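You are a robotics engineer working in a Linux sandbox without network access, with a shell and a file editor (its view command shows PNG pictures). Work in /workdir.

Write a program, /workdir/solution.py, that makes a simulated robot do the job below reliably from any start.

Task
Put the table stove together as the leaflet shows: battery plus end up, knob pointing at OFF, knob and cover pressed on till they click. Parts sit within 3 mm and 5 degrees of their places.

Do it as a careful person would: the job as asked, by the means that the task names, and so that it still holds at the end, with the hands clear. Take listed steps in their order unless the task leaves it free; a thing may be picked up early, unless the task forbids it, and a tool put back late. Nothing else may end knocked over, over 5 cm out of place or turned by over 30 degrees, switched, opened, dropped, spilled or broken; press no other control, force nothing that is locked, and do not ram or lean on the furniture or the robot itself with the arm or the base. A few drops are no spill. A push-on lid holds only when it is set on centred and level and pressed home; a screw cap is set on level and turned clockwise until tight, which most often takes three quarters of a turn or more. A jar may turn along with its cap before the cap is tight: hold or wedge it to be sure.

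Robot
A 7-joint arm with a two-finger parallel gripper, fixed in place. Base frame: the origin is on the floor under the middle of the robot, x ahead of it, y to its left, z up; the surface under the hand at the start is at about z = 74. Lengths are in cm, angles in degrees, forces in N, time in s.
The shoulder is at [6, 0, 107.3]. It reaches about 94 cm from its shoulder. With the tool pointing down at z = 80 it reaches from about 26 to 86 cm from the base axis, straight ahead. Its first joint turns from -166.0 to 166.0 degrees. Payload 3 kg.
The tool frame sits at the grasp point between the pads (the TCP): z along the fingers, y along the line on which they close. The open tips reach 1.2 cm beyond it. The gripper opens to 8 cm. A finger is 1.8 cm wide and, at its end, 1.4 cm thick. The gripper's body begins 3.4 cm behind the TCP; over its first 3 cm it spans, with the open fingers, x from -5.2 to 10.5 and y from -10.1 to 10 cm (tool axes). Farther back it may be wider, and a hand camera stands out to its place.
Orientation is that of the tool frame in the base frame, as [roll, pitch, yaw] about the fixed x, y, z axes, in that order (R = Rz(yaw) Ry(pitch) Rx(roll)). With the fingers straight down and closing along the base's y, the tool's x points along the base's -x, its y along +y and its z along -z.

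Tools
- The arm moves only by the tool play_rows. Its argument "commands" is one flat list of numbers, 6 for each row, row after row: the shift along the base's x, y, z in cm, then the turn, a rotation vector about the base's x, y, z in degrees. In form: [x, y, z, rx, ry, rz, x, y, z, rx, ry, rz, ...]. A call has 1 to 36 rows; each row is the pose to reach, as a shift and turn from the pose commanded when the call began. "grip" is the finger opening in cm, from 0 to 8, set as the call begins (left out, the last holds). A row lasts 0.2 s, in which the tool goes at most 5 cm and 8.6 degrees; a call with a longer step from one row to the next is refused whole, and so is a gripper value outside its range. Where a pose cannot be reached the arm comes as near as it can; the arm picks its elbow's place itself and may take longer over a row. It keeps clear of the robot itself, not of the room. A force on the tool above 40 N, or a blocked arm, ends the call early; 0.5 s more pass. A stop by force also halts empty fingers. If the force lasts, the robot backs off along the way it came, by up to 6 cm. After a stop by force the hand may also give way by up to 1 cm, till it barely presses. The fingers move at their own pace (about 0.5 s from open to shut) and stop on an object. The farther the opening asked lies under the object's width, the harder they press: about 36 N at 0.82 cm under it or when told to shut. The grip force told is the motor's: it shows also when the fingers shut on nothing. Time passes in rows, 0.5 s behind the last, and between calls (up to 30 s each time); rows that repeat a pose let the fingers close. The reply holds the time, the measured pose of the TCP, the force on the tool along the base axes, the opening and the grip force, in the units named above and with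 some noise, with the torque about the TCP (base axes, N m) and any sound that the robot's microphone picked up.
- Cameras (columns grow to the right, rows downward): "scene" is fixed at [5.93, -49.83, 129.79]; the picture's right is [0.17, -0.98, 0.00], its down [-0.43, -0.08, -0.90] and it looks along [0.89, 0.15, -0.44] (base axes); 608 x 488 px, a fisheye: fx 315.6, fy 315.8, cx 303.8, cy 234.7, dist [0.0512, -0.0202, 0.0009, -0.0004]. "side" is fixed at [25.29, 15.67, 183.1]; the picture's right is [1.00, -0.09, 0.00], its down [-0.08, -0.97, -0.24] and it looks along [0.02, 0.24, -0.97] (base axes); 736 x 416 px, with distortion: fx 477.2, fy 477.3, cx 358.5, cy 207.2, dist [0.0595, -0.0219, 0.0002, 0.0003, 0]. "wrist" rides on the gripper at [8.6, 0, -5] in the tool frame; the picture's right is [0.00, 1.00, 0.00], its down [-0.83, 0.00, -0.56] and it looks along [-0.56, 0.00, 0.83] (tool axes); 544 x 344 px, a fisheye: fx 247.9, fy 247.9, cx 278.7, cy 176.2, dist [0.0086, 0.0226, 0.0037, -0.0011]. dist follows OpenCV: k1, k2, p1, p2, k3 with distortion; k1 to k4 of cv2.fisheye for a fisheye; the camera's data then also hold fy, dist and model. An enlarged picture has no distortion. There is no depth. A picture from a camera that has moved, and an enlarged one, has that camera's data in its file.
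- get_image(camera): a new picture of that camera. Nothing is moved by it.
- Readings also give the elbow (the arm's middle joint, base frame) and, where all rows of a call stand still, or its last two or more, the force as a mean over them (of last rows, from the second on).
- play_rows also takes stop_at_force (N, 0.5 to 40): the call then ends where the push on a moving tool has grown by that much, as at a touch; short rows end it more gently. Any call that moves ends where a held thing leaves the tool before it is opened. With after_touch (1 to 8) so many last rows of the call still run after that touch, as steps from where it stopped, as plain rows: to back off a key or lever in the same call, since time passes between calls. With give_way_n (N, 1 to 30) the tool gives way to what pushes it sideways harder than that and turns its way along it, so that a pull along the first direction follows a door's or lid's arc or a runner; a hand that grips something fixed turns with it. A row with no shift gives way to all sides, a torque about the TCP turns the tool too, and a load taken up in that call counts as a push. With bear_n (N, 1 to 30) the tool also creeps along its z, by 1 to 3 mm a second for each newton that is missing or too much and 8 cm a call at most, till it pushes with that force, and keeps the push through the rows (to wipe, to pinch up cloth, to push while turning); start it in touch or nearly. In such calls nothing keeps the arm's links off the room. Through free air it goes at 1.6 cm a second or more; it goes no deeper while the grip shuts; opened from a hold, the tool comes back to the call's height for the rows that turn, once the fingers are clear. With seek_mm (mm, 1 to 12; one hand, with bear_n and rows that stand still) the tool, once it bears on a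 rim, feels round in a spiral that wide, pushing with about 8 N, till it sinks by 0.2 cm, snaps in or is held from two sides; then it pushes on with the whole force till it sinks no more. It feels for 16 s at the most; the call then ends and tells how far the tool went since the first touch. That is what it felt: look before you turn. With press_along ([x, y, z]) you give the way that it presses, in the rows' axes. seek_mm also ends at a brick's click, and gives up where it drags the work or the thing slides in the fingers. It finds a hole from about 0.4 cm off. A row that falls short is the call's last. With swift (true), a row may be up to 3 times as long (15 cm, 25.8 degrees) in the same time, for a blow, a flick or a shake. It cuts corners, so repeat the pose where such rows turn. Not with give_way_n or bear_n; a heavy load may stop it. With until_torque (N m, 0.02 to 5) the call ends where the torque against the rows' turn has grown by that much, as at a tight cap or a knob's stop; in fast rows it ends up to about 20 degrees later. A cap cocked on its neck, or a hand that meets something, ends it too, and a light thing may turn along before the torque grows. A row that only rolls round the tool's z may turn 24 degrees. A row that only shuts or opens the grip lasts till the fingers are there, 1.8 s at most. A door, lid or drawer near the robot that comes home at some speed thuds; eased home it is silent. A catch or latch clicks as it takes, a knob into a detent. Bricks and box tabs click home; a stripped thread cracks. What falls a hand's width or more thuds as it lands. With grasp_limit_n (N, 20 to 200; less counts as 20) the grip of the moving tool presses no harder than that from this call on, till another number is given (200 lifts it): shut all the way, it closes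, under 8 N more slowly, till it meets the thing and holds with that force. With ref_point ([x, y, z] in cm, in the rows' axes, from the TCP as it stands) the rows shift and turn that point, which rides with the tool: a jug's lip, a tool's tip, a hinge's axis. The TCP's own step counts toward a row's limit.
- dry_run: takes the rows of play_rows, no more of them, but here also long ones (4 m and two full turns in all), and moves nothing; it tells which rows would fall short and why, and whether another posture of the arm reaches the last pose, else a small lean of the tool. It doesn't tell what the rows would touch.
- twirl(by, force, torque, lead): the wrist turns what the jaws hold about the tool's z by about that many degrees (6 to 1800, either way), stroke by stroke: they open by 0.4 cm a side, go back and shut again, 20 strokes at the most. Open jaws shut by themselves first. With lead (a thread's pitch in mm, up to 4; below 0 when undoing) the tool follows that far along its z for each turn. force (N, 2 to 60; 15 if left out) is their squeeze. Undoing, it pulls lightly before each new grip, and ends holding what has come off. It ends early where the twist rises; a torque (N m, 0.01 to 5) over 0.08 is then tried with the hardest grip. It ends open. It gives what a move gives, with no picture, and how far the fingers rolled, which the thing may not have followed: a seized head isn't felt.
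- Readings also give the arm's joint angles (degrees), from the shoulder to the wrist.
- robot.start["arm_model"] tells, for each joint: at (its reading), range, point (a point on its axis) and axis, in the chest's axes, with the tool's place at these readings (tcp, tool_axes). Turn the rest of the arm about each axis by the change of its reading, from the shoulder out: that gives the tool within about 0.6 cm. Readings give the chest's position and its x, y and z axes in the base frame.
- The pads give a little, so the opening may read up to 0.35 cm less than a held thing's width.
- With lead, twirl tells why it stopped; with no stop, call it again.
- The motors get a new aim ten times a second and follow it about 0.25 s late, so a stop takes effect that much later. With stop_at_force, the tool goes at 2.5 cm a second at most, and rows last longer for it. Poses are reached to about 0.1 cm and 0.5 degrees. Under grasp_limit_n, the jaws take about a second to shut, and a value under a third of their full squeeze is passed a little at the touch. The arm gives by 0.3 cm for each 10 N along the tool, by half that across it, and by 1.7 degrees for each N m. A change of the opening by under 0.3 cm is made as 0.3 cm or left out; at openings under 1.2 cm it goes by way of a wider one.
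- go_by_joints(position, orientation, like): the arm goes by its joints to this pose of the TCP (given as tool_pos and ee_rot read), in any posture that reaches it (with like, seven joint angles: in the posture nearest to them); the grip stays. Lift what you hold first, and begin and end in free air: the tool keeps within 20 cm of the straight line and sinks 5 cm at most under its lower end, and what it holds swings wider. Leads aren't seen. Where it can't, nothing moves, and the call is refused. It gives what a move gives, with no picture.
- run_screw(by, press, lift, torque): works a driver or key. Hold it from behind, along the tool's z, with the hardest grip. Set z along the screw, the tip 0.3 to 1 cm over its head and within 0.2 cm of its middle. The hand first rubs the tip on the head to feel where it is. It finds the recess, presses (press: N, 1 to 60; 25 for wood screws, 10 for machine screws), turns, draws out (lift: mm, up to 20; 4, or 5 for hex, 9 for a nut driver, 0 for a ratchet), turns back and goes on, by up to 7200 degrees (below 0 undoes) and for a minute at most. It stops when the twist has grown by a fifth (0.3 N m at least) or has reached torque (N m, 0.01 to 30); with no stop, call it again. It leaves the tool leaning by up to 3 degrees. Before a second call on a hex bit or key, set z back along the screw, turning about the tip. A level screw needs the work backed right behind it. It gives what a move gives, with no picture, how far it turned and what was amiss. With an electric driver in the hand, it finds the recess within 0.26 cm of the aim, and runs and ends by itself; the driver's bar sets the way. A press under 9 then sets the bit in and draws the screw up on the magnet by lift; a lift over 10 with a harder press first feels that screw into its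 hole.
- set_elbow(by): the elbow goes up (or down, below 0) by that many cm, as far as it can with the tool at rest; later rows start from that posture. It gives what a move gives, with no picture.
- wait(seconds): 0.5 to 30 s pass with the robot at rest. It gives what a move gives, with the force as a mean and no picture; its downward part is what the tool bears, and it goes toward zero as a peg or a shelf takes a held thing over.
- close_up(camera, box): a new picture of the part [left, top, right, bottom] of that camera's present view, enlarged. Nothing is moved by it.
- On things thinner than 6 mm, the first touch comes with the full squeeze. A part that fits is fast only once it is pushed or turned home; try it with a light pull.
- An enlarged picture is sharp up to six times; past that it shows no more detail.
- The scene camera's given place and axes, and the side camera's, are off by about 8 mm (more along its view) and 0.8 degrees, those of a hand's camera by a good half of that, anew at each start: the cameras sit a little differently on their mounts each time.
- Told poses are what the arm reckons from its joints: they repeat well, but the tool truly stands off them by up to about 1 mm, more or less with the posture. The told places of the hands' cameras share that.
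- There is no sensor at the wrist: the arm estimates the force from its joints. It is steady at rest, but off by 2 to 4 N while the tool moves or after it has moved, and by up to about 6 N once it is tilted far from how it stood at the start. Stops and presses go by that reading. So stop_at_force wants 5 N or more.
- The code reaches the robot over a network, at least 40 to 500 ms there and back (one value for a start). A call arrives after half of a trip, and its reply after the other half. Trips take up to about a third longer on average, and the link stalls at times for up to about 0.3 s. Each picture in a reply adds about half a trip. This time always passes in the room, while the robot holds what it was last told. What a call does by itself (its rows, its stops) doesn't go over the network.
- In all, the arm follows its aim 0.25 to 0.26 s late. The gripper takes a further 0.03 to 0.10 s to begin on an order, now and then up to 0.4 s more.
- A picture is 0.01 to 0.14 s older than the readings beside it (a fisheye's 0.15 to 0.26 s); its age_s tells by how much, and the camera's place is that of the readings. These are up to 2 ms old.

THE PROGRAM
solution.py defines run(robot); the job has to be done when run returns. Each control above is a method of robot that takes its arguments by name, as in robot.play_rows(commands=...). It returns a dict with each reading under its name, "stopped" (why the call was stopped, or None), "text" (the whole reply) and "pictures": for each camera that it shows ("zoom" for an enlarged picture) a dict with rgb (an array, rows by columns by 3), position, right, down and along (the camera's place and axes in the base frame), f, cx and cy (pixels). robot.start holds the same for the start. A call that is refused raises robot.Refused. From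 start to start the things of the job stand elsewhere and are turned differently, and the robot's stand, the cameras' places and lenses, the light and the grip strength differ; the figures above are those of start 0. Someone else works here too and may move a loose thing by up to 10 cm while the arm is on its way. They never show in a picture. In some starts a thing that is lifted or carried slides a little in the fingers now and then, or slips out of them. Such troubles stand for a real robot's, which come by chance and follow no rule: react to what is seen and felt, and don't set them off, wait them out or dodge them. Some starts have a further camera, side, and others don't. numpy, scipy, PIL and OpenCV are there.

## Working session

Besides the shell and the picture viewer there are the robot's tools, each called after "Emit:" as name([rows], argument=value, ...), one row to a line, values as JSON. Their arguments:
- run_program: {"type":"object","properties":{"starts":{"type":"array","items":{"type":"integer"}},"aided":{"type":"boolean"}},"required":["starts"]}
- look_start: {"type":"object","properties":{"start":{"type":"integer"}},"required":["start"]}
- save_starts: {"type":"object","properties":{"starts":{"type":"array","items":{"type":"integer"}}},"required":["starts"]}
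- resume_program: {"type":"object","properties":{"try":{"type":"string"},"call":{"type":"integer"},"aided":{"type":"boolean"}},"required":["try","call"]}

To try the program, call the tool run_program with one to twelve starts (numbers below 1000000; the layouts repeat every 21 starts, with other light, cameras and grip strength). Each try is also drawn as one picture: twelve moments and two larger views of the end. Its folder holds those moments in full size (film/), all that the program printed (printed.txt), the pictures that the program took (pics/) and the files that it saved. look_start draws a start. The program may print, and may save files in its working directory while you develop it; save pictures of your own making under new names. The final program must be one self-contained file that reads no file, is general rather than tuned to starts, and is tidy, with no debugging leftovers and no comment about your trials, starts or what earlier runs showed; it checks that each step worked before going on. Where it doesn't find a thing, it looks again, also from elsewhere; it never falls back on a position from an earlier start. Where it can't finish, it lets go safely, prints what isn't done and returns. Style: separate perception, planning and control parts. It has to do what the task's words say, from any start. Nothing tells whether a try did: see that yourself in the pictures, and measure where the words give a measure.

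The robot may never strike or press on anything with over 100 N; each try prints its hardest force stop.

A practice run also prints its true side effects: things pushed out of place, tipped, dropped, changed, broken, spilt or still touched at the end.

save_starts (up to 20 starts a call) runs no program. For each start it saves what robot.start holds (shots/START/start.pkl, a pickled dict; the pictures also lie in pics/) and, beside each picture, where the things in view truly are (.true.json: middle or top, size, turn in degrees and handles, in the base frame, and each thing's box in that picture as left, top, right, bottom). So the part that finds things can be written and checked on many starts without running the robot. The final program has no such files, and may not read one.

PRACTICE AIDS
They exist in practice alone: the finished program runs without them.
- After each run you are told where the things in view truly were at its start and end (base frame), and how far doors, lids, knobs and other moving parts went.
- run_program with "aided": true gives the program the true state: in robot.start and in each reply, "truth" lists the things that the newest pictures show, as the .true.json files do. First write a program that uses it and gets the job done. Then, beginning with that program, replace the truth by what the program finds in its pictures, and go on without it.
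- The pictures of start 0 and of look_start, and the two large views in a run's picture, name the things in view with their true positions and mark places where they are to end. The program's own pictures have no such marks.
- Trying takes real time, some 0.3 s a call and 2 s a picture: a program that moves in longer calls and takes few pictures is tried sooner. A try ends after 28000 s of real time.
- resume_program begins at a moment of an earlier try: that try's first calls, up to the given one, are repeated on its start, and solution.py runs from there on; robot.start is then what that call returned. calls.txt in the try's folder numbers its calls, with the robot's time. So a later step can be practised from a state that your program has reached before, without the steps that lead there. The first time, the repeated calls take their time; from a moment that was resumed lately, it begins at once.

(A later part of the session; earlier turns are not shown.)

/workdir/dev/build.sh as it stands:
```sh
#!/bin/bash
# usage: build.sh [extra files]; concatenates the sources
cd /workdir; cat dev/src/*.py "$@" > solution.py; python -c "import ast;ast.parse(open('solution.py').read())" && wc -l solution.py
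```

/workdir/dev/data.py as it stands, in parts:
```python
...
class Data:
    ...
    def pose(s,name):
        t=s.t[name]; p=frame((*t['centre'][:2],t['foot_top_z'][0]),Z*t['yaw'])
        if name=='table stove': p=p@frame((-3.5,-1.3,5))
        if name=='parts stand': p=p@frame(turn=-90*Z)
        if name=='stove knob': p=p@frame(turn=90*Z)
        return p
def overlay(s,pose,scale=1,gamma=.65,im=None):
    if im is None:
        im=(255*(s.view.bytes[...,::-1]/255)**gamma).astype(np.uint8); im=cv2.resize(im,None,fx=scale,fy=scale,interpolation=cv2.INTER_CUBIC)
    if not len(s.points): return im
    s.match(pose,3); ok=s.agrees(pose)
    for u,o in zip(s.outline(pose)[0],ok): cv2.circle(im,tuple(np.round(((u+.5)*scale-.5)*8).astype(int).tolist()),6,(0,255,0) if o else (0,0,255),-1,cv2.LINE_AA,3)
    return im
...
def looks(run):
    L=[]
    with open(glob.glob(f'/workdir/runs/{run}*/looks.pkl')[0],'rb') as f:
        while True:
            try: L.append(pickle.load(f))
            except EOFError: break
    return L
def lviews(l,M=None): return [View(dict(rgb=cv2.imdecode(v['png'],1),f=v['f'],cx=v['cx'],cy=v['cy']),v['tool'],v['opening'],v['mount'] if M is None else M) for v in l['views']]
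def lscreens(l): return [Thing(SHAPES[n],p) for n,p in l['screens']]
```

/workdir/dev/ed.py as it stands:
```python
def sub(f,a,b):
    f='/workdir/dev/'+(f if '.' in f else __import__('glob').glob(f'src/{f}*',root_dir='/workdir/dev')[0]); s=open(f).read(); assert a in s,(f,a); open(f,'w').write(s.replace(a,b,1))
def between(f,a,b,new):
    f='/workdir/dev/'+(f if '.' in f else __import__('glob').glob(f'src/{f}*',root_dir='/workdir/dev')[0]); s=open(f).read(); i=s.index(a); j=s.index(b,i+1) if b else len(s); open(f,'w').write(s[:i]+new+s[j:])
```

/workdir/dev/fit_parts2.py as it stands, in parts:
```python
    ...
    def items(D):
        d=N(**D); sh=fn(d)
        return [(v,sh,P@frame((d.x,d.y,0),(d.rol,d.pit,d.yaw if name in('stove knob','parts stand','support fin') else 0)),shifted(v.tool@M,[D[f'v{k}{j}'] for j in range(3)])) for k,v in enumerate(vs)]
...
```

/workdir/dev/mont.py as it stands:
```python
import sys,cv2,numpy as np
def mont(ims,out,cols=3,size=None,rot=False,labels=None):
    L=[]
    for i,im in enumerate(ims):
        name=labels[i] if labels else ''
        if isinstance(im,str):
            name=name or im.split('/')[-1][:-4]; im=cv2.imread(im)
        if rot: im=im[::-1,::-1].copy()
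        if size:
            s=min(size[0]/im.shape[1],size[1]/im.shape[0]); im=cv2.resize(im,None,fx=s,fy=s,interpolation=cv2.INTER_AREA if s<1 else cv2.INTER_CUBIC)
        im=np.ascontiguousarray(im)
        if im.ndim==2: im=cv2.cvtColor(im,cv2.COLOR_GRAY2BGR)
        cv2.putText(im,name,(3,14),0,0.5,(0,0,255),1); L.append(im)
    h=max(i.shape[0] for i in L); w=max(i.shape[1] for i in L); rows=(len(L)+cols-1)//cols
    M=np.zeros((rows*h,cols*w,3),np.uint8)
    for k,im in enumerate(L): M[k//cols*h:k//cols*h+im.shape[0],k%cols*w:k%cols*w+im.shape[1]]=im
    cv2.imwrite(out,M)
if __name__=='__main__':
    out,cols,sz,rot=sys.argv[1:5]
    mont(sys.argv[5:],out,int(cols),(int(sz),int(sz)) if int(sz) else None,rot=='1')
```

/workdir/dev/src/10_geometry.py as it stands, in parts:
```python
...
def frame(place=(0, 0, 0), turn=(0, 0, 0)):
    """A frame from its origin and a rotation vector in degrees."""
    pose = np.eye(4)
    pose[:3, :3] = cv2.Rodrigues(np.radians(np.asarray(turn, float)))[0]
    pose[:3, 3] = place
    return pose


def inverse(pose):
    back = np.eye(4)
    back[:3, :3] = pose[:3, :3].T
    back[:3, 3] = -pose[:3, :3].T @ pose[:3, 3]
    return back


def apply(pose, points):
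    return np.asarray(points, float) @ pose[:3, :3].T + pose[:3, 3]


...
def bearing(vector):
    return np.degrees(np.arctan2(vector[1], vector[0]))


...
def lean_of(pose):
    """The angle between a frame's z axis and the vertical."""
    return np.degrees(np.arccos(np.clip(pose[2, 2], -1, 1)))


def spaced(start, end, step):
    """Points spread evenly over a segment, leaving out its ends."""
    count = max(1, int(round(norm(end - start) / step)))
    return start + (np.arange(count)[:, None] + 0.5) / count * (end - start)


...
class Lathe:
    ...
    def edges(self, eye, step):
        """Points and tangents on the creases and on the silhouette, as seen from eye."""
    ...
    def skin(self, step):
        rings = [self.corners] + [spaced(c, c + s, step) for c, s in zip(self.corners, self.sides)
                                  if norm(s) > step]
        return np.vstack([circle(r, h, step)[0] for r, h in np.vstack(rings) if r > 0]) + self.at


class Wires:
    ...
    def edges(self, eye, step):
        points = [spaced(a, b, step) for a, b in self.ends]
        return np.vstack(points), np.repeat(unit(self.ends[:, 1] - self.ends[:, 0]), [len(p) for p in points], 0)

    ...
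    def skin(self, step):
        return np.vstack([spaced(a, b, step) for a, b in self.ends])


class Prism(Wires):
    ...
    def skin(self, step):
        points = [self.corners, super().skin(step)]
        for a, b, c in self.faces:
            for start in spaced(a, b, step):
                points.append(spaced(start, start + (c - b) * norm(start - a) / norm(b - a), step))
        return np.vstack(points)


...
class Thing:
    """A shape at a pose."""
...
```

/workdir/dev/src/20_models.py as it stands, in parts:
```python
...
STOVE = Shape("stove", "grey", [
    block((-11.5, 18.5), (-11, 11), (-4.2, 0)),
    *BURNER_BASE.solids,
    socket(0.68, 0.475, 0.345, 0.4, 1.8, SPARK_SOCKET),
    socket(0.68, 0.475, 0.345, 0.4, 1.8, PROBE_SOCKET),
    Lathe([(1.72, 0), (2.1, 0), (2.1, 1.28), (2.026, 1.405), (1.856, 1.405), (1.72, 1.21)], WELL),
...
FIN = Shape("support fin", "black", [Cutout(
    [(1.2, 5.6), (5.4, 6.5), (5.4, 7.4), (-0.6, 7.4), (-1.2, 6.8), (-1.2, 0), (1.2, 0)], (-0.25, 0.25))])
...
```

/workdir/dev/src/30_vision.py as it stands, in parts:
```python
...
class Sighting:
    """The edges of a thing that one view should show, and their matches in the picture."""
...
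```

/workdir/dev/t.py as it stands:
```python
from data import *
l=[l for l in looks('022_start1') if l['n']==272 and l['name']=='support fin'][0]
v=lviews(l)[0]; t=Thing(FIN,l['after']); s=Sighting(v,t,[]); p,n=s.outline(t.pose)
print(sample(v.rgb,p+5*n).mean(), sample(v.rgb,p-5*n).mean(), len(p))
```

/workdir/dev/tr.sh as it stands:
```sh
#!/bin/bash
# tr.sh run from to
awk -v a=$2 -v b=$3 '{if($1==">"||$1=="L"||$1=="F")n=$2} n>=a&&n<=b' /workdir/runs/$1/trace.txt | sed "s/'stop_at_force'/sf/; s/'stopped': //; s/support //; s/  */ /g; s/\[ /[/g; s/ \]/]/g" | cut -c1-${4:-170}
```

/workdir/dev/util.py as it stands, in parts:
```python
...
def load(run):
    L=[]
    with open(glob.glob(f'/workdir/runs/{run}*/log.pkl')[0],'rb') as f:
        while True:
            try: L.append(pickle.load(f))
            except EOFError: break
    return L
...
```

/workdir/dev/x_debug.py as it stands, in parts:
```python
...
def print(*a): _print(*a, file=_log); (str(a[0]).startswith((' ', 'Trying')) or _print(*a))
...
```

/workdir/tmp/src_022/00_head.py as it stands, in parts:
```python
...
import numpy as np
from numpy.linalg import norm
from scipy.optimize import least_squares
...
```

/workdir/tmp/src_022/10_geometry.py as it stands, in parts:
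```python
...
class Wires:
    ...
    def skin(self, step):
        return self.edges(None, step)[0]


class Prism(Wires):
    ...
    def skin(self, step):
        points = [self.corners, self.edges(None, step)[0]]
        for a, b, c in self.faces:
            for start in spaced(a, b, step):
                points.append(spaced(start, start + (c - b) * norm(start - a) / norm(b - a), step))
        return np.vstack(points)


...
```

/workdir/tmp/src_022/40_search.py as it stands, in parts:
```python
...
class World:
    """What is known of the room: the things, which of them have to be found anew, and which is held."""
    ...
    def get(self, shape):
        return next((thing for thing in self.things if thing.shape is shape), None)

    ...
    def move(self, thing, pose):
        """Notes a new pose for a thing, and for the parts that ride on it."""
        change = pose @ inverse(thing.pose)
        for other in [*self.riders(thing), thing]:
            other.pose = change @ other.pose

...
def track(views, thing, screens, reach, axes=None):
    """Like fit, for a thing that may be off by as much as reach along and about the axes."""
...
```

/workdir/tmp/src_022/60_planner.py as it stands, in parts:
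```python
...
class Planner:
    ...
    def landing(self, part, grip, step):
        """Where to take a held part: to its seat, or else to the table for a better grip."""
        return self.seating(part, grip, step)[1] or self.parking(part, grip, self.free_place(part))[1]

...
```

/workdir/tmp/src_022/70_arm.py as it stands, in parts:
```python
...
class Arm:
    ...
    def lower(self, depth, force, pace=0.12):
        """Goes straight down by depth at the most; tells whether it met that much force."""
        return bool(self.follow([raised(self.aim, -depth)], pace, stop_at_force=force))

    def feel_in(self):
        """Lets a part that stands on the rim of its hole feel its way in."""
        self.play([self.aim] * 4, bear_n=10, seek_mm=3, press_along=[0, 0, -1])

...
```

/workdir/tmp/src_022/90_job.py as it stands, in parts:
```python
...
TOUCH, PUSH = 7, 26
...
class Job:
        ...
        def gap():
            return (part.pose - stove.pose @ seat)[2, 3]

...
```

```bash
cd /workdir/dev; grep -n "class Cutout" src/10*.py; grep -n "dark_inside" src/30*.py; python - <<'E'
from ed import *
sub('10','''        return self.edges(None, step)[0]
''','''        return np.vstack([spaced(a, b, step) for a, b in self.ends])
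''')
sub('10','[self.corners, self.edges(None, step)[0]]','[self.corners, super().skin(step)]')
E
python t.py
```

```text
204:class Cutout(Prism):
105:        self.dark_inside = isinstance(thing.shape.solids[0], Cutout)
122:        size = norm(np.maximum(rise, 0) if self.dark_inside else rise, axis=2)
33.542435 103.15463 271
```

```bash
cd /workdir/dev; python - <<'E'
from ed import *
sub('30','np.maximum(rise, 0) if','np.minimum(rise, 0) if')
E
cat > t_fin.py <<'E'
from data import *
import collections,sys
np.set_printoptions(precision=2,suppress=True,linewidth=200)
R=collections.defaultdict(list)
for d in sorted(glob.glob('/workdir/runs/02[12]_*')):
    run=os.path.basename(d)
    if not os.path.exists(d+'/looks.pkl'): continue
    with open(d+'/looks.pkl','rb') as f:
      while True:
        try: l=pickle.load(f)
        except EOFError: break
        if l['name']!='support fin' or l['fn']!='track' or not l['truth']: continue
        tr=l['truth']; t=Thing(FIN,l['before'])
        if norm(t.middle-tr['centre'])>1.5: continue
        r=track(lviews(l),t,lscreens(l),*l['args'])
        e=t.middle-tr['centre']; dy=(bearing(t.pose[:3,0])-tr['yaw']+45)%90-45; dt=lean_of(t.pose)-tr['tilt']
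        R[l.get('who')].append((norm(e),abs(dy),abs(dt),r))
        if norm(e)>.2 or abs(dy)>1.6 or abs(dt)>1.6 or r<.5: print(run,l['n'],l.get('who'),f"{l['r']:.2f}->{r:.2f}",e,f'{dy:.1f} {dt:.1f} tilt',tr['tilt'])
for k,v in R.items(): print(k,len(v),np.percentile(v,[0,50,90,100],axis=0).T.round(2).tolist())
E
python t_fin.py
```

```text
022_start0 485 look_on_seat 0.61->0.73 [-0.02  0.05 -0.21] -0.9 0.0 tilt 0
022_start0 493 find_on_seat 0.47->0.47 [-0.02  0.02 -0.08] -0.3 0.0 tilt 0
022_start0 500 look_at 0.47->0.57 [-0.43  0.05 -0.04] -0.2 0.0 tilt 0
022_start0 505 look_at 0.47->0.35 [-0.29  0.05 -0.04] -0.3 0.0 tilt 0
022_start0 511 look_in_hand 0.64->0.33 [ 0.51 -0.24 -0.12] -0.3 -2.0 tilt 2
022_start0 517 look_in_hand 0.74->0.69 [ 0.72 -0.41 -0.48] 0.3 -6.0 tilt 6
022_start0 523 look_in_hand 0.75->0.70 [ 0.76 -0.43 -0.54] 0.1 -6.0 tilt 6
022_start0 538 look_in_hand 0.69->0.64 [ 0.68 -0.4  -0.63] -0.1 -2.5 tilt 12
022_start0 552 look_in_hand 0.68->0.62 [-0.49  0.54 -0.61] 0.2 -2.0 tilt 11
022_start0 555 look_in_hand 0.71->0.67 [-0.46  0.45 -0.6 ] 0.2 -1.9 tilt 11
022_start0 558 look_in_hand 0.73->0.68 [-0.74  0.63 -0.8 ] 0.1 0.1 tilt 11
022_start0 561 look_in_hand 0.75->0.72 [-0.68  0.64 -0.76] -0.1 1.6 tilt 11
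022_start0 564 look_in_hand 0.76->0.72 [-0.69  0.55 -0.71] 0.0 0.5 tilt 11
022_start0 567 look_in_hand 0.75->0.72 [-0.76  0.62 -0.8 ] 0.1 0.9 tilt 11
022_start0 570 look_in_hand 0.76->0.70 [-0.7   0.56 -0.8 ] 0.1 0.2 tilt 11
022_start0 573 look_in_hand 0.77->0.71 [-0.67  0.63 -0.76] 0.2 0.3 tilt 11
022_start0 576 look_in_hand 0.78->0.71 [-0.73  0.55 -0.83] -0.4 0.2 tilt 11
022_start1 317 look_in_hand 0.52->0.54 [ 0.08 -0.04 -0.2 ] -0.5 6.5 tilt 0
022_start1 407 look_on_seat 0.47->0.58 [ 0.26 -0.07 -0.67] -1.1 8.6 tilt 0
022_start1 413 find_on_seat 0.27->0.24 [-0.1  -0.56  0.1 ] 2.1 13.3 tilt 0
022_start19 310 look_at 0.69->0.75 [-0.12  0.23 -0.  ] -0.2 0.0 tilt 0
022_start19 316 look_in_hand 0.69->0.72 [-0.08  0.19  0.02] -0.4 0.3 tilt 0
022_start19 322 look_in_hand 0.73->0.75 [-0.11  0.21  0.01] -0.3 -0.2 tilt 1
022_start19 328 look_in_hand 0.66->0.64 [-0.04  0.2   0.05] -0.5 0.5 tilt 0
022_start19 358 look_in_hand 0.69->0.66 [-0.21 -0.    0.06] -4.8 0.5 tilt 0
022_start19 364 look_in_hand 0.67->0.60 [-0.18  0.03  0.04] -3.1 0.6 tilt 0
022_start19 372 look_on_seat 0.62->0.71 [ 0.    0.04 -0.09] 0.6 3.1 tilt 0
022_start19 386 look_in_hand 0.63->0.57 [-0.05  0.23 -0.04] -4.4 0.7 tilt 0
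022_start19 393 look_in_hand 0.69->0.70 [-0.06 -0.05  0.02] -4.8 0.3 tilt 0
022_start19 408 look_on_seat 0.58->0.63 [-0.04  0.11 -0.12] -1.7 15.9 tilt 0
022_start19 414 find_on_seat 0.27->0.24 [-0.05 -0.18 -0.45] 0.8 26.1 tilt 0
022_start5 421 look_on_seat 0.53->0.69 [-0.07  0.25 -0.53] -1.1 5.0 tilt 0
022_start5 435 look_in_hand 0.61->0.62 [ 0.04  0.03 -0.07] 2.0 0.7 tilt 0
022_start5 442 look_in_hand 0.62->0.61 [-0.14  0.01  0.04] 4.5 0.4 tilt 0
022_start5 448 look_in_hand 0.61->0.60 [-0.11  0.   -0.03] 3.1 0.4 tilt 0
022_start5 455 look_in_hand 0.66->0.63 [-0.02  0.01 -0.04] 2.4 0.1 tilt 1
022_start5 502 look_in_hand 0.64->0.71 [ 0.17 -0.11 -0.13] -0.7 -1.0 tilt 9
look_at 26 [[0.02, 0.06, 0.21, 0.44], [0.03, 0.18, 0.5, 0.75], [0.0, 0.01, 0.01, 0.01], [0.35, 0.65, 0.75, 0.84]]
look_in_hand 65 [[0.05, 0.15, 1.09, 1.26], [0.03, 0.54, 2.21, 4.82], [0.01, 0.39, 1.76, 6.52], [0.33, 0.69, 0.73, 0.76]]
look_on_seat 11 [[0.05, 0.12, 0.59, 0.72], [0.34, 0.62, 1.11, 1.73], [0.0, 0.84, 8.63, 15.89], [0.58, 0.67, 0.71, 0.73]]
find_on_seat 3 [[0.09, 0.49, 0.56, 0.58], [0.29, 0.76, 1.79, 2.05], [0.0, 13.34, 23.52, 26.07], [0.24, 0.24, 0.43, 0.47]]
```

```bash
cd /workdir/dev; cat > t.py <<'E'
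from data import *
from mont import mont
ims=[];lab=[]
for run,ns in (('022_start1',(407,413)),('022_start19',(408,414))):
    for l in looks(run):
        if l['name']=='support fin' and l['n'] in ns and l['fn']=='track':
            for v in lviews(l):
                t=Thing(FIN,l['before']); s=Sighting(v,t,lscreens(l)); im=overlay(s,t.pose)
                st=[x for x in lscreens(l) if x.shape is STOVE][0]
                im=overlay(Sighting(v,st,[x for x in lscreens(l) if x.shape is not STOVE]+[t]),st.pose,im=im)
                ims.append(im); lab.append(f"{l['n']} {l['who']}")
            print(l['truth'], Thing(FIN,l['before']).middle)
mont(ims,'/workdir/tmp/m.png',3,(560,560),labels=lab)
E
python t.py
```

```text
{'name': 'support fin', 'centre': [45.0, 48.2, 82.7], 'size': [6.6, 0.5, 7.4], 'yaw': -90.0, 'tilt': 0, 'foot_top_z': [79.0, 86.4]} [45.064 48.025 82.557]
{'name': 'support fin', 'centre': [45.0, 48.2, 82.7], 'size': [6.6, 0.5, 7.4], 'yaw': -90.0, 'tilt': 0, 'foot_top_z': [79.0, 86.4]} [45.013 47.806 82.51 ]
{'name': 'support fin', 'centre': [32.7, 43.0, 82.7], 'size': [6.6, 0.5, 7.4], 'yaw': -167.0, 'tilt': 0, 'foot_top_z': [79.0, 86.4]} [32.678 43.083 82.523]
{'name': 'support fin', 'centre': [32.7, 43.0, 82.7], 'size': [6.6, 0.5, 7.4], 'yaw': -167.0, 'tilt': 0, 'foot_top_z': [79.0, 86.4]} [32.681 42.908 82.35 ]
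```

View /workdir/tmp/m.png

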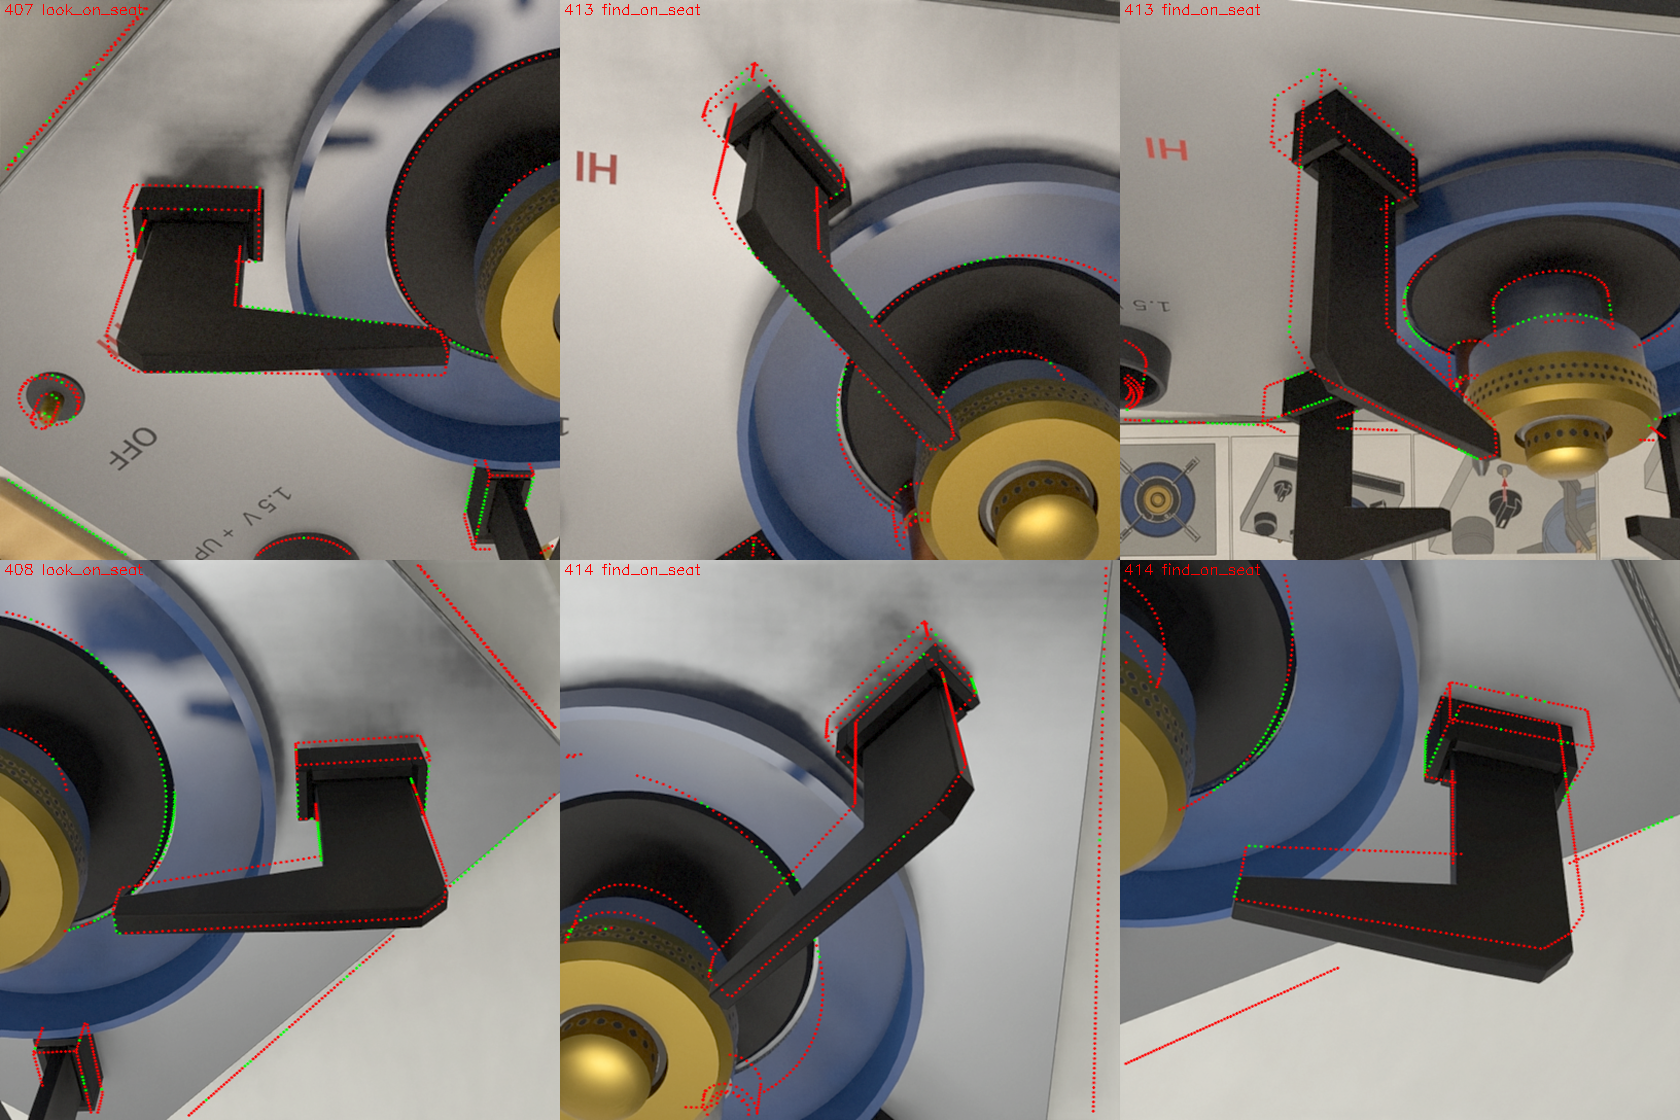

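```bash
cd /workdir/dev; for r in 022_start1 022_start19; do grep -h "fit_stove" ../runs/$r/trace.txt | sed 's/  */ /g; s/fit_stove stove//' | cut -c1-130 | sed -n '14,32p'; done
```

```text
 L 219  0.86 [0. 0.01 0.03] [-0. -0. -0.] err [ 0.01 -0.06 0.03] yaw -46.0 tilt 0 0.1
 L 229  0.84 [-0.01 -0.01 -0. ] [-0. -0. 0.] err [ 0.02 -0.05 0.03] yaw -46.0 tilt 0 0.1
 L 246  0.80 [ 0.01 -0.03 0.01] [ 0. 0. -0.1] err [ 0.06 -0.06 0.03] yaw -46.0 tilt 0 0.0
 L 252  0.77 [0.02 0.02 0.02] [0. 0. 0.] err [ 0.03 -0.07 0.01] yaw -46.0 tilt 0 0.0
 L 266  0.81 [-0.01 -0. -0.01] [-0. -0. -0.] err [ 0.04 -0.06 0.02] yaw -46.0 tilt 0 0.0
 L 286  0.80 [0.02 0.01 0.01] [0. 0. 0.1] err [ 0.03 -0.08 0.01] yaw -46.0 tilt 0 0.0
 L 292  0.77 [ 0. 0.03 -0.01] [0. 0. 0.] err [ 0.01 -0.08 0.02] yaw -46.0 tilt 0 0.0
 L 302  0.78 [-0. -0.01 -0.01] [-0. 0. -0.] err [ 0.01 -0.08 0.03] yaw -46.0 tilt 0 0.0
 L 321  0.81 [-0.04 0.04 0.03] [-0. -0. 0.] err [ 0.06 -0.04 -0.01] yaw -46.0 tilt 0 0.1
 L 327  0.76 [ 0.02 -0.01 -0.03] [-0. 0. -0.1] err [ 0.04 -0.04 0.02] yaw -46.0 tilt 0 0.1
 L 337  0.75 [-0. 0.01 0.03] [-0. -0. 0.] err [ 0.04 -0.03 -0.01] yaw -46.0 tilt 0 0.2
 L 355  0.77 [-0.02 -0.04 -0.04] [-0. 0. -0.1] err [ 0.08 -0.01 0.02] yaw -46.0 tilt 0 0.3
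 L 361  0.78 [0.01 0.03 0.01] [-0. 0. -0.] err [ 0.05 -0.02 0.01] yaw -46.0 tilt 0 0.5
 L 371  0.80 [-0. -0.01 0.04] [ 0. -0. 0.1] err [ 0.06 -0.03 -0.03] yaw -46.0 tilt 0 0.8
 L 391  0.77 [ 0.07 0.02 -0.05] [0.1 0. 0.1] err [-0.01 -0.01 0.01] yaw -46.0 tilt 0 1.5
 L 397  0.77 [-0.02 -0. 0.03] [ 0. 0. -0.] err [ 0.01 -0.02 -0.02] yaw -46.0 tilt 0 2.5
 L 407  0.76 [-0.04 0.03 0.1 ] [ 0. 0.1 -0. ] err [ 0.07 0.01 -0.12] yaw -46.0 tilt 0 4.4
 L 413  0.41 [-0.05 0.13 -0.03] [ 0. -0. -0.2] err [ 0.09 0.13 -0.09] yaw -46.0 tilt 0 7.6
 L 479  0.20 [ 0.04 -0.11 -0.04] [ 0. 0. -0.1] err [ 0.44 -0.01 -0.03] yaw -46.0 tilt 0 13.1
 L 211  0.82 [-0.02 0. 0.01] [-0. -0. -0.] err [-0.08 0.12 0.04] yaw -32.0 tilt 0 0.1
 L 221  0.88 [ 0.01 -0.02 0. ] [-0. 0. -0.] err [-0.06 0.1 0.03] yaw -32.0 tilt 0 0.1
 L 240  0.86 [-0.01 0. -0.01] [ 0. -0. -0.] err [-0.06 0.12 0.05] yaw -32.0 tilt 0 0.1
 L 246  0.85 [0.03 0.01 0.01] [ 0. -0. -0.] err [-0.07 0.09 0.04] yaw -32.0 tilt 0 0.1
 L 256  0.87 [-0.05 -0.02 0.01] [-0. 0. -0.] err [-0.04 0.13 0.03] yaw -32.0 tilt 0 0.1
 L 266  0.82 [-0.07 -0.01 0.03] [ 0. 0. -0.] err [ 0. 0.17 -0.01] yaw -32.0 tilt 0 0.1
 L 283  0.85 [ 0.1 0.03 -0.05] [-0. 0. 0.1] err [-0.06 0.08 0.03] yaw -32.0 tilt 0 0.1
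 L 289  0.84 [-0.02 0.02 0.02] [-0. 0. -0.] err [-0.07 0.11 0.01] yaw -32.0 tilt 0 0.1
 L 300  0.86 [-0. -0.01 -0.02] [ 0. -0. -0.] err [-0.06 0.11 0.03] yaw -32.0 tilt 0 0.1
 L 320  0.82 [-0.02 0.04 0. ] [0. 0. 0.1] err [-0.1 0.1 0.03] yaw -32.0 tilt 0 0.1
 L 326  0.80 [ 0.02 -0.03 -0.01] [ 0. 0. -0.] err [-0.06 0.1 0.05] yaw -32.0 tilt 0 0.2
 L 336  0.80 [ 0. -0.01 0.02] [ 0. -0. -0.] err [-0.05 0.1 0.03] yaw -32.0 tilt 0 0.3
 L 356  0.84 [-0.02 -0.01 0.03] [ 0. -0. -0.1] err [-0.03 0.09 0.01] yaw -32.0 tilt 0 0.6
 L 362  0.82 [-0. -0. 0.01] [ 0. -0. 0.] err [-0.02 0.09 -0. ] yaw -32.0 tilt 0 1.0
 L 372  0.82 [-0.01 -0.01 0.01] [ 0. -0. -0.] err [-0.01 0.08 -0.01] yaw -32.0 tilt 0 1.7
 L 391  0.82 [-0.06 0.02 -0.06] [-0.1 0. 0. ] err [-0.04 0.14 0.04] yaw -32.0 tilt 0 2.9
 L 397  0.84 [-0. 0.02 0.03] [-0.1 0.1 -0. ] err [-0.06 0.13 0.02] yaw -32.0 tilt 0 5.1
 L 408  0.72 [-0.05 -0.04 0.06] [-0. 0. 0.2] err [-0.03 0.15 -0.03] yaw -32.0 tilt 0 8.8
 L 414  0.40 [-0.04 0. -0.06] [-0.1 0. 0.5] err [-0.01 0.11 0.06] yaw -32.0 tilt 0 15.2
```

```bash
cd /workdir/dev; python - <<'E'
from ed import *
between('10','def inverse(pose):','def apply(','')
sub('00','from numpy.linalg import norm','from numpy.linalg import inv as inverse, norm')
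E
cat > t.py <<'E'
from data import *
w=World(); s=Thing(STOVE,frame((1,2,3),(0.1,0,33))); w.things=[s]
for i in range(200): w.move(s, frame(turn=np.random.randn(3)*.01)@s.pose)
print(abs(s.pose[:3,:3]@s.pose[:3,:3].T-np.eye(3)).max())
E
python t.py; ./tr.sh 022_start5 288 312; echo; ./tr.sh 022_start19 340 366
```

```text
1.6339002269997355e-15
 L 288 look_at fin 0.61 [-0.05 -0.09 0.01] [-0. -0. 0.5] err [-0.04 0.02 -0.] yaw 52.0 tilt 0 0.0
 > 289 t=527 n=20 {sf: 8} [63.86 36.54 81.75] F [-1.6 -0.8 0.2] w 7.99 0.1 
 L 291 look_at fin 0.59 [-0.07 0. 0.] [-0. -0. -0.4] err [-0.09 0.05 -0.] yaw 52.0 tilt 0 0.0
 > 292 t=530 n=4 {'grip': 0} [63.86 36.54 81.74] F [-1.5 -0.7 0.2] w 6.53 38.2 
 > 293 t=532 n=7 [63.85 36.54 83.55] F [-1.3 -1. -1.6] w 6.53 37.7 
 L 295 look_in_hand fin 0.63 [-0.02 -0. 0.02] [-0. 0. 0.] err [-0.1 0.09 -0.02] yaw 52.0 tilt 0 0.0
 > 296 t=544 n=16 {sf: 10} [51.09 49.37 89.21] F [-1.2 0.9 -0.4] w 6.53 37.8 
 L 299 fit_stove stove 0.79 [-0.03 -0.01 0.02] [0. -0. -0.1] err [-0.01 0.01 -0.03] yaw -47.0 tilt 0 0.1
 L 301 look_in_hand fin 0.68 [-0.01 0. 0.04] [-0.1 0.1 0.4] err [0. 0.07 -0.09] yaw -2.0 tilt 0 0.1
 > 302 t=550 n=7 {sf: 8} [51.09 49.38 87.81] F [-2.6 0.8 -0.6] w 6.53 37.9 
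 L 305 fit_stove stove 0.78 [-0.01 0.01 -0.03] [0. -0. 0.] err [-0.03 0.02 -0.] yaw -47.0 tilt 0 0.1
 L 307 look_in_hand fin 0.62 [0. -0. 0.01] [-0. 0.1 0.1] err [0.01 0.09 -0.11] yaw -1.0 tilt 0 0.2
 > 308 t=555 n=5 {sf: 8} [51.01 49.32 87.83] F [-2.9 0. -0.3] w 6.53 37.6 
 > 309 t=560 n=21 {sf: 7} [51.1 49.37 85.73] F [-3.7 -0.6 5.] w 6.53 38.0 
Trying again: the fin did not find its seat.
 > 310 t=562 n=7 [50.99 49.3 89.33] F [-2.3 0.8 0.1] w 6.53 37.7 
 L 312 look_in_hand fin 0.67 [-0.01 0. -0.] [-0. -0. -0.1] err [0.01 0.14 -0.08] yaw -1.0 tilt 0 0.3

 L 343 look_at fin 0.66 [0.01 -0.13 0.] [-0. -0. 2.2] err [-0.08 0.1 -0.] yaw 45.0 tilt 0 0.0
 > 344 t=708 n=20 {sf: 8} [68.57 31.38 81.78] F [0.9 0.4 0.8] w 7.96 0.0 
 L 346 look_at fin 0.66 [-0.05 0.05 -0.] [-0. -0. 2.8] err [-0.07 0.17 -0.] yaw 45.0 tilt 0 0.0
 > 347 t=712 n=4 {sf: 8} [68.61 31.47 81.8] F [0.4 0.1 0.] w 7.96 0.0 
 > 348 t=714 n=4 {'grip': 0} [68.62 31.47 81.81] F [0.5 -0.1 0.1] w 6.51 29.7 
 > 349 t=716 n=7 [68.6 31.47 83.57] F [0.7 0. -0.5] w 6.51 30.3 
 L 351 look_in_hand fin 0.59 [0.01 0.03 -0.03] [-0.3 0.1 -0.1] err [-0.09 0.29 -0.02] yaw 45.0 tilt 0 0.3
 > 352 t=738 n=22 {sf: 10} [38.32 52.1 89.34] F [1.9 -0.5 -1.3] w 6.51 29.5 
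 > 353 t=739 n=1 {sf: 10} [38.32 52.09 89.33] F [1.8 -0.6 -1.4] w 6.51 30.2 
 L 356 fit_stove stove 0.84 [-0.02 -0.01 0.03] [0. -0. -0.1] err [-0.03 0.09 0.01] yaw -32.0 tilt 0 0.6
 L 358 look_in_hand fin 0.69 [0. -0.02 0.01] [0.2 -0.4 -1.9] err [-0.14 0.01 0.03] yaw 108.0 tilt 0 0.6
 > 359 t=746 n=8 {sf: 8} [38.3 52.09 87.84] F [1.3 -0.7 0.4] w 6.51 30.3 
 L 362 fit_stove stove 0.82 [-0. -0. 0.01] [0. -0. 0.] err [-0.02 0.09 -0.] yaw -32.0 tilt 0 1.0
 L 364 look_in_hand fin 0.67 [0.04 -0.03 -0.02] [0.2 0.6 -2.9] err [-0.08 0.03 0.07] yaw 106.0 tilt 0 0.5
 > 365 t=752 n=5 {sf: 8} [38.2 52.07 87.82] F [1.3 0.1 -0.4] w 6.51 29.5 
 > 366 t=757 n=21 {sf: 7} [38.19 52.11 85.8] F [0.6 -0.2 1.] w 6.51 30.3 {'row 21: FORCE; LINE'}
```

```bash
cd /workdir/dev; for r in 022_start0 022_start1 022_start19 022_start3 022_start5; do echo $r; grep -h -B1 -A2 "seek_mm" ../runs/$r/trace.txt | sed "s/'stop_at_force'/sf/; s/  */ /g" | cut -c1-220 | head -9; done
```

```text
022_start0
 > 340 t=666 n=18 {sf: 7} [28.35 41.61 86.22] F [ 0.1 -0.1 1.4] w 2.24 36.1 {'stopped': 'row 10: FORCE; LINE'}
 > 341 t=677 n=4 {'bear_n': 10, 'seek_mm': 3, 'press_along': [0, 0, -1]} [28.33 41.4 85.48] F [-1.5 -0.7 0.3] w 2.24 35.9 {'stopped': 'row 4: it sank and bears again, or is held from two sides; the commanded pose is now 
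 > 342 t=678 n=2 [28.33 41.41 85.48] F [-1.8 -1. 0.5] w 2.24 36.0 
 > 343 t=679 n=4 {'grip': 3.24} [28.33 41.41 85.48] F [-1.3 -0.9 0.1] w 3.28 0.0 
--
 > 383 t=732 n=17 {sf: 7} [28.33 41.68 86.42] F [-0.5 -0.4 1. ] w 2.24 35.9 {'stopped': 'row 7: FORCE; LINE'}
 > 384 t=736 n=4 {'bear_n': 10, 'seek_mm': 3, 'press_along': [0, 0, -1]} [28.33 41.61 85.91] F [-0.6 -1.2 1.2] w 2.24 36.4 {'stopped': 'row 4: it sank and bears again, or is held from two sides; the commanded pose is now
 > 385 t=737 n=2 [28.32 41.61 85.91] F [-0.3 -0.9 0.8] w 2.24 36.1 
 > 386 t=739 n=4 {'grip': 3.24} [28.32 41.61 85.91] F [-0.2 -0.6 -0.3] w 3.24 0.1 
022_start1
 > 256 t=435 n=18 {sf: 7} [45.26 55.78 85.91] F [0.2 0.5 0.8] w 2.23 36.4 {'stopped': 'row 13: FORCE; LINE'}
 > 257 t=452 n=4 {'bear_n': 10, 'seek_mm': 3, 'press_along': [0, 0, -1]} [45.11 55.91 85.4 ] F [ 3. -0.3 8.2] w 2.27 37.1 {'the tool went since the first touch': [-0.17, 0.1, -0.47]}
 > 258 t=453 n=2 [45.1 55.9 85.4] F [ 2.2 -0.5 8.2] w 2.27 36.9 
 > 259 t=455 n=4 {'grip': 3.27} [45.12 55.88 85.4 ] F [0.5 1.8 2.1] w 3.28 0.1 
022_start19
 > 293 t=590 n=18 {sf: 7} [40.03 44.82 85.88] F [ 1.2 -0.7 2.7] w 2.26 29.9 {'stopped': 'row 15: FORCE; LINE'}
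 > 294 t=608 n=4 {'bear_n': 10, 'seek_mm': 3, 'press_along': [0, 0, -1]} [39.87 44.71 85.47] F [ 4. -0.1 7.1] w 2.26 31.0 {'the tool went since the first touch': [-0.16, -0.14, -0.4]}
 > 295 t=609 n=2 [39.8 44.7 85.46] F [2.8 0. 5.6] w 2.26 29.8 
 > 296 t=611 n=4 {'grip': 3.26} [39.8 44.7 85.46] F [ 0.5 -0.2 -0.1] w 3.26 0.0 
--
 > 401 t=829 n=20 {sf: 7} [32.64 43.09 87.2 ] F [ 1. -0.7 0.1] w 6.55 30.2 {'stopped': 'row 8: FORCE; LINE'}
 > 402 t=835 n=4 {'bear_n': 10, 'seek_mm': 3, 'press_along': [0, 0, -1]} [32.63 43.33 85.71] F [ 1.1 -2.2 1.2] w 6.55 29.4 {'stopped': 'row 4: it sank and bears again, or is held from two sides; the commanded pose is now
 > 403 t=836 n=2 [32.63 43.33 85.71] F [ 1.2 -1.8 0.4] w 6.55 29.9 
 > 404 t=838 n=4 {'grip': 7.55} [32.63 43.33 85.71] F [ 1.1 -1.7 0.5] w 7.55 0.0 
022_start3
022_start5
 > 275 t=490 n=18 {sf: 7} [43.62 49.81 86.39] F [-2.7 0.4 0.9] w 2.21 38.0 {'stopped': 'row 11: FORCE; LINE'}
 > 276 t=504 n=4 {'bear_n': 10, 'seek_mm': 3, 'press_along': [0, 0, -1]} [43.55 49.56 85.68] F [-2.3 -1. 0.4] w 2.24 38.0 {'stopped': 'row 4: it sank and bears again, or is held from two sides; the commanded pose is now 
 > 277 t=506 n=2 [43.56 49.56 85.68] F [-2.7 -0.7 0.2] w 2.24 37.9 
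 > 278 t=507 n=4 {'grip': 3.21} [43.56 49.56 85.69] F [-2. -0.7 -0.1] w 3.23 0.1 
--
 > 451 t=787 n=20 {sf: 7} [43.13 41.48 87.34] F [-2.5 -0.3 -1.3] w 6.53 37.7 {'stopped': 'row 6: FORCE; LINE'}
 > 452 t=804 n=4 {'bear_n': 10, 'seek_mm': 3, 'press_along': [0, 0, -1]} [43.17 41.77 87.26] F [-3.8 -0.9 6.9] w 6.53 37.9 {'the tool went since the first touch': [0.05, 0.26, -0.1]}
Trying again: the support fin did not find its seat.
 > 453 t=806 n=7 [43.15 41.75 90.89] F [-1.8 0.2 -1.5] w 6.53 38.0 
```

```bash
cd /workdir/dev; python - <<'E'
from ed import *
between('90','''        end = landing.short or -0.45
''','''        if gap() > max(step.depth - 0.4''','''        end, enough = landing.short or -0.7, landing.short + (0.45 if step.clicks else 0.22)
        touched = arm.lower(gap() - end, TOUCH, max(0.13, step.depth / 20))
        for force in (TOUCH + 3, TOUCH + 6, TOUCH + 9):
            if touched and gap() > max(step.depth - 0.25, enough) and force == TOUCH + 6:
                arm.feel_in()
            if touched and gap() > enough:
                touched = arm.lower(gap() - end, force)
''')
E
./build.sh dev/x_debug.py
```

```text
2172 solution.py
```

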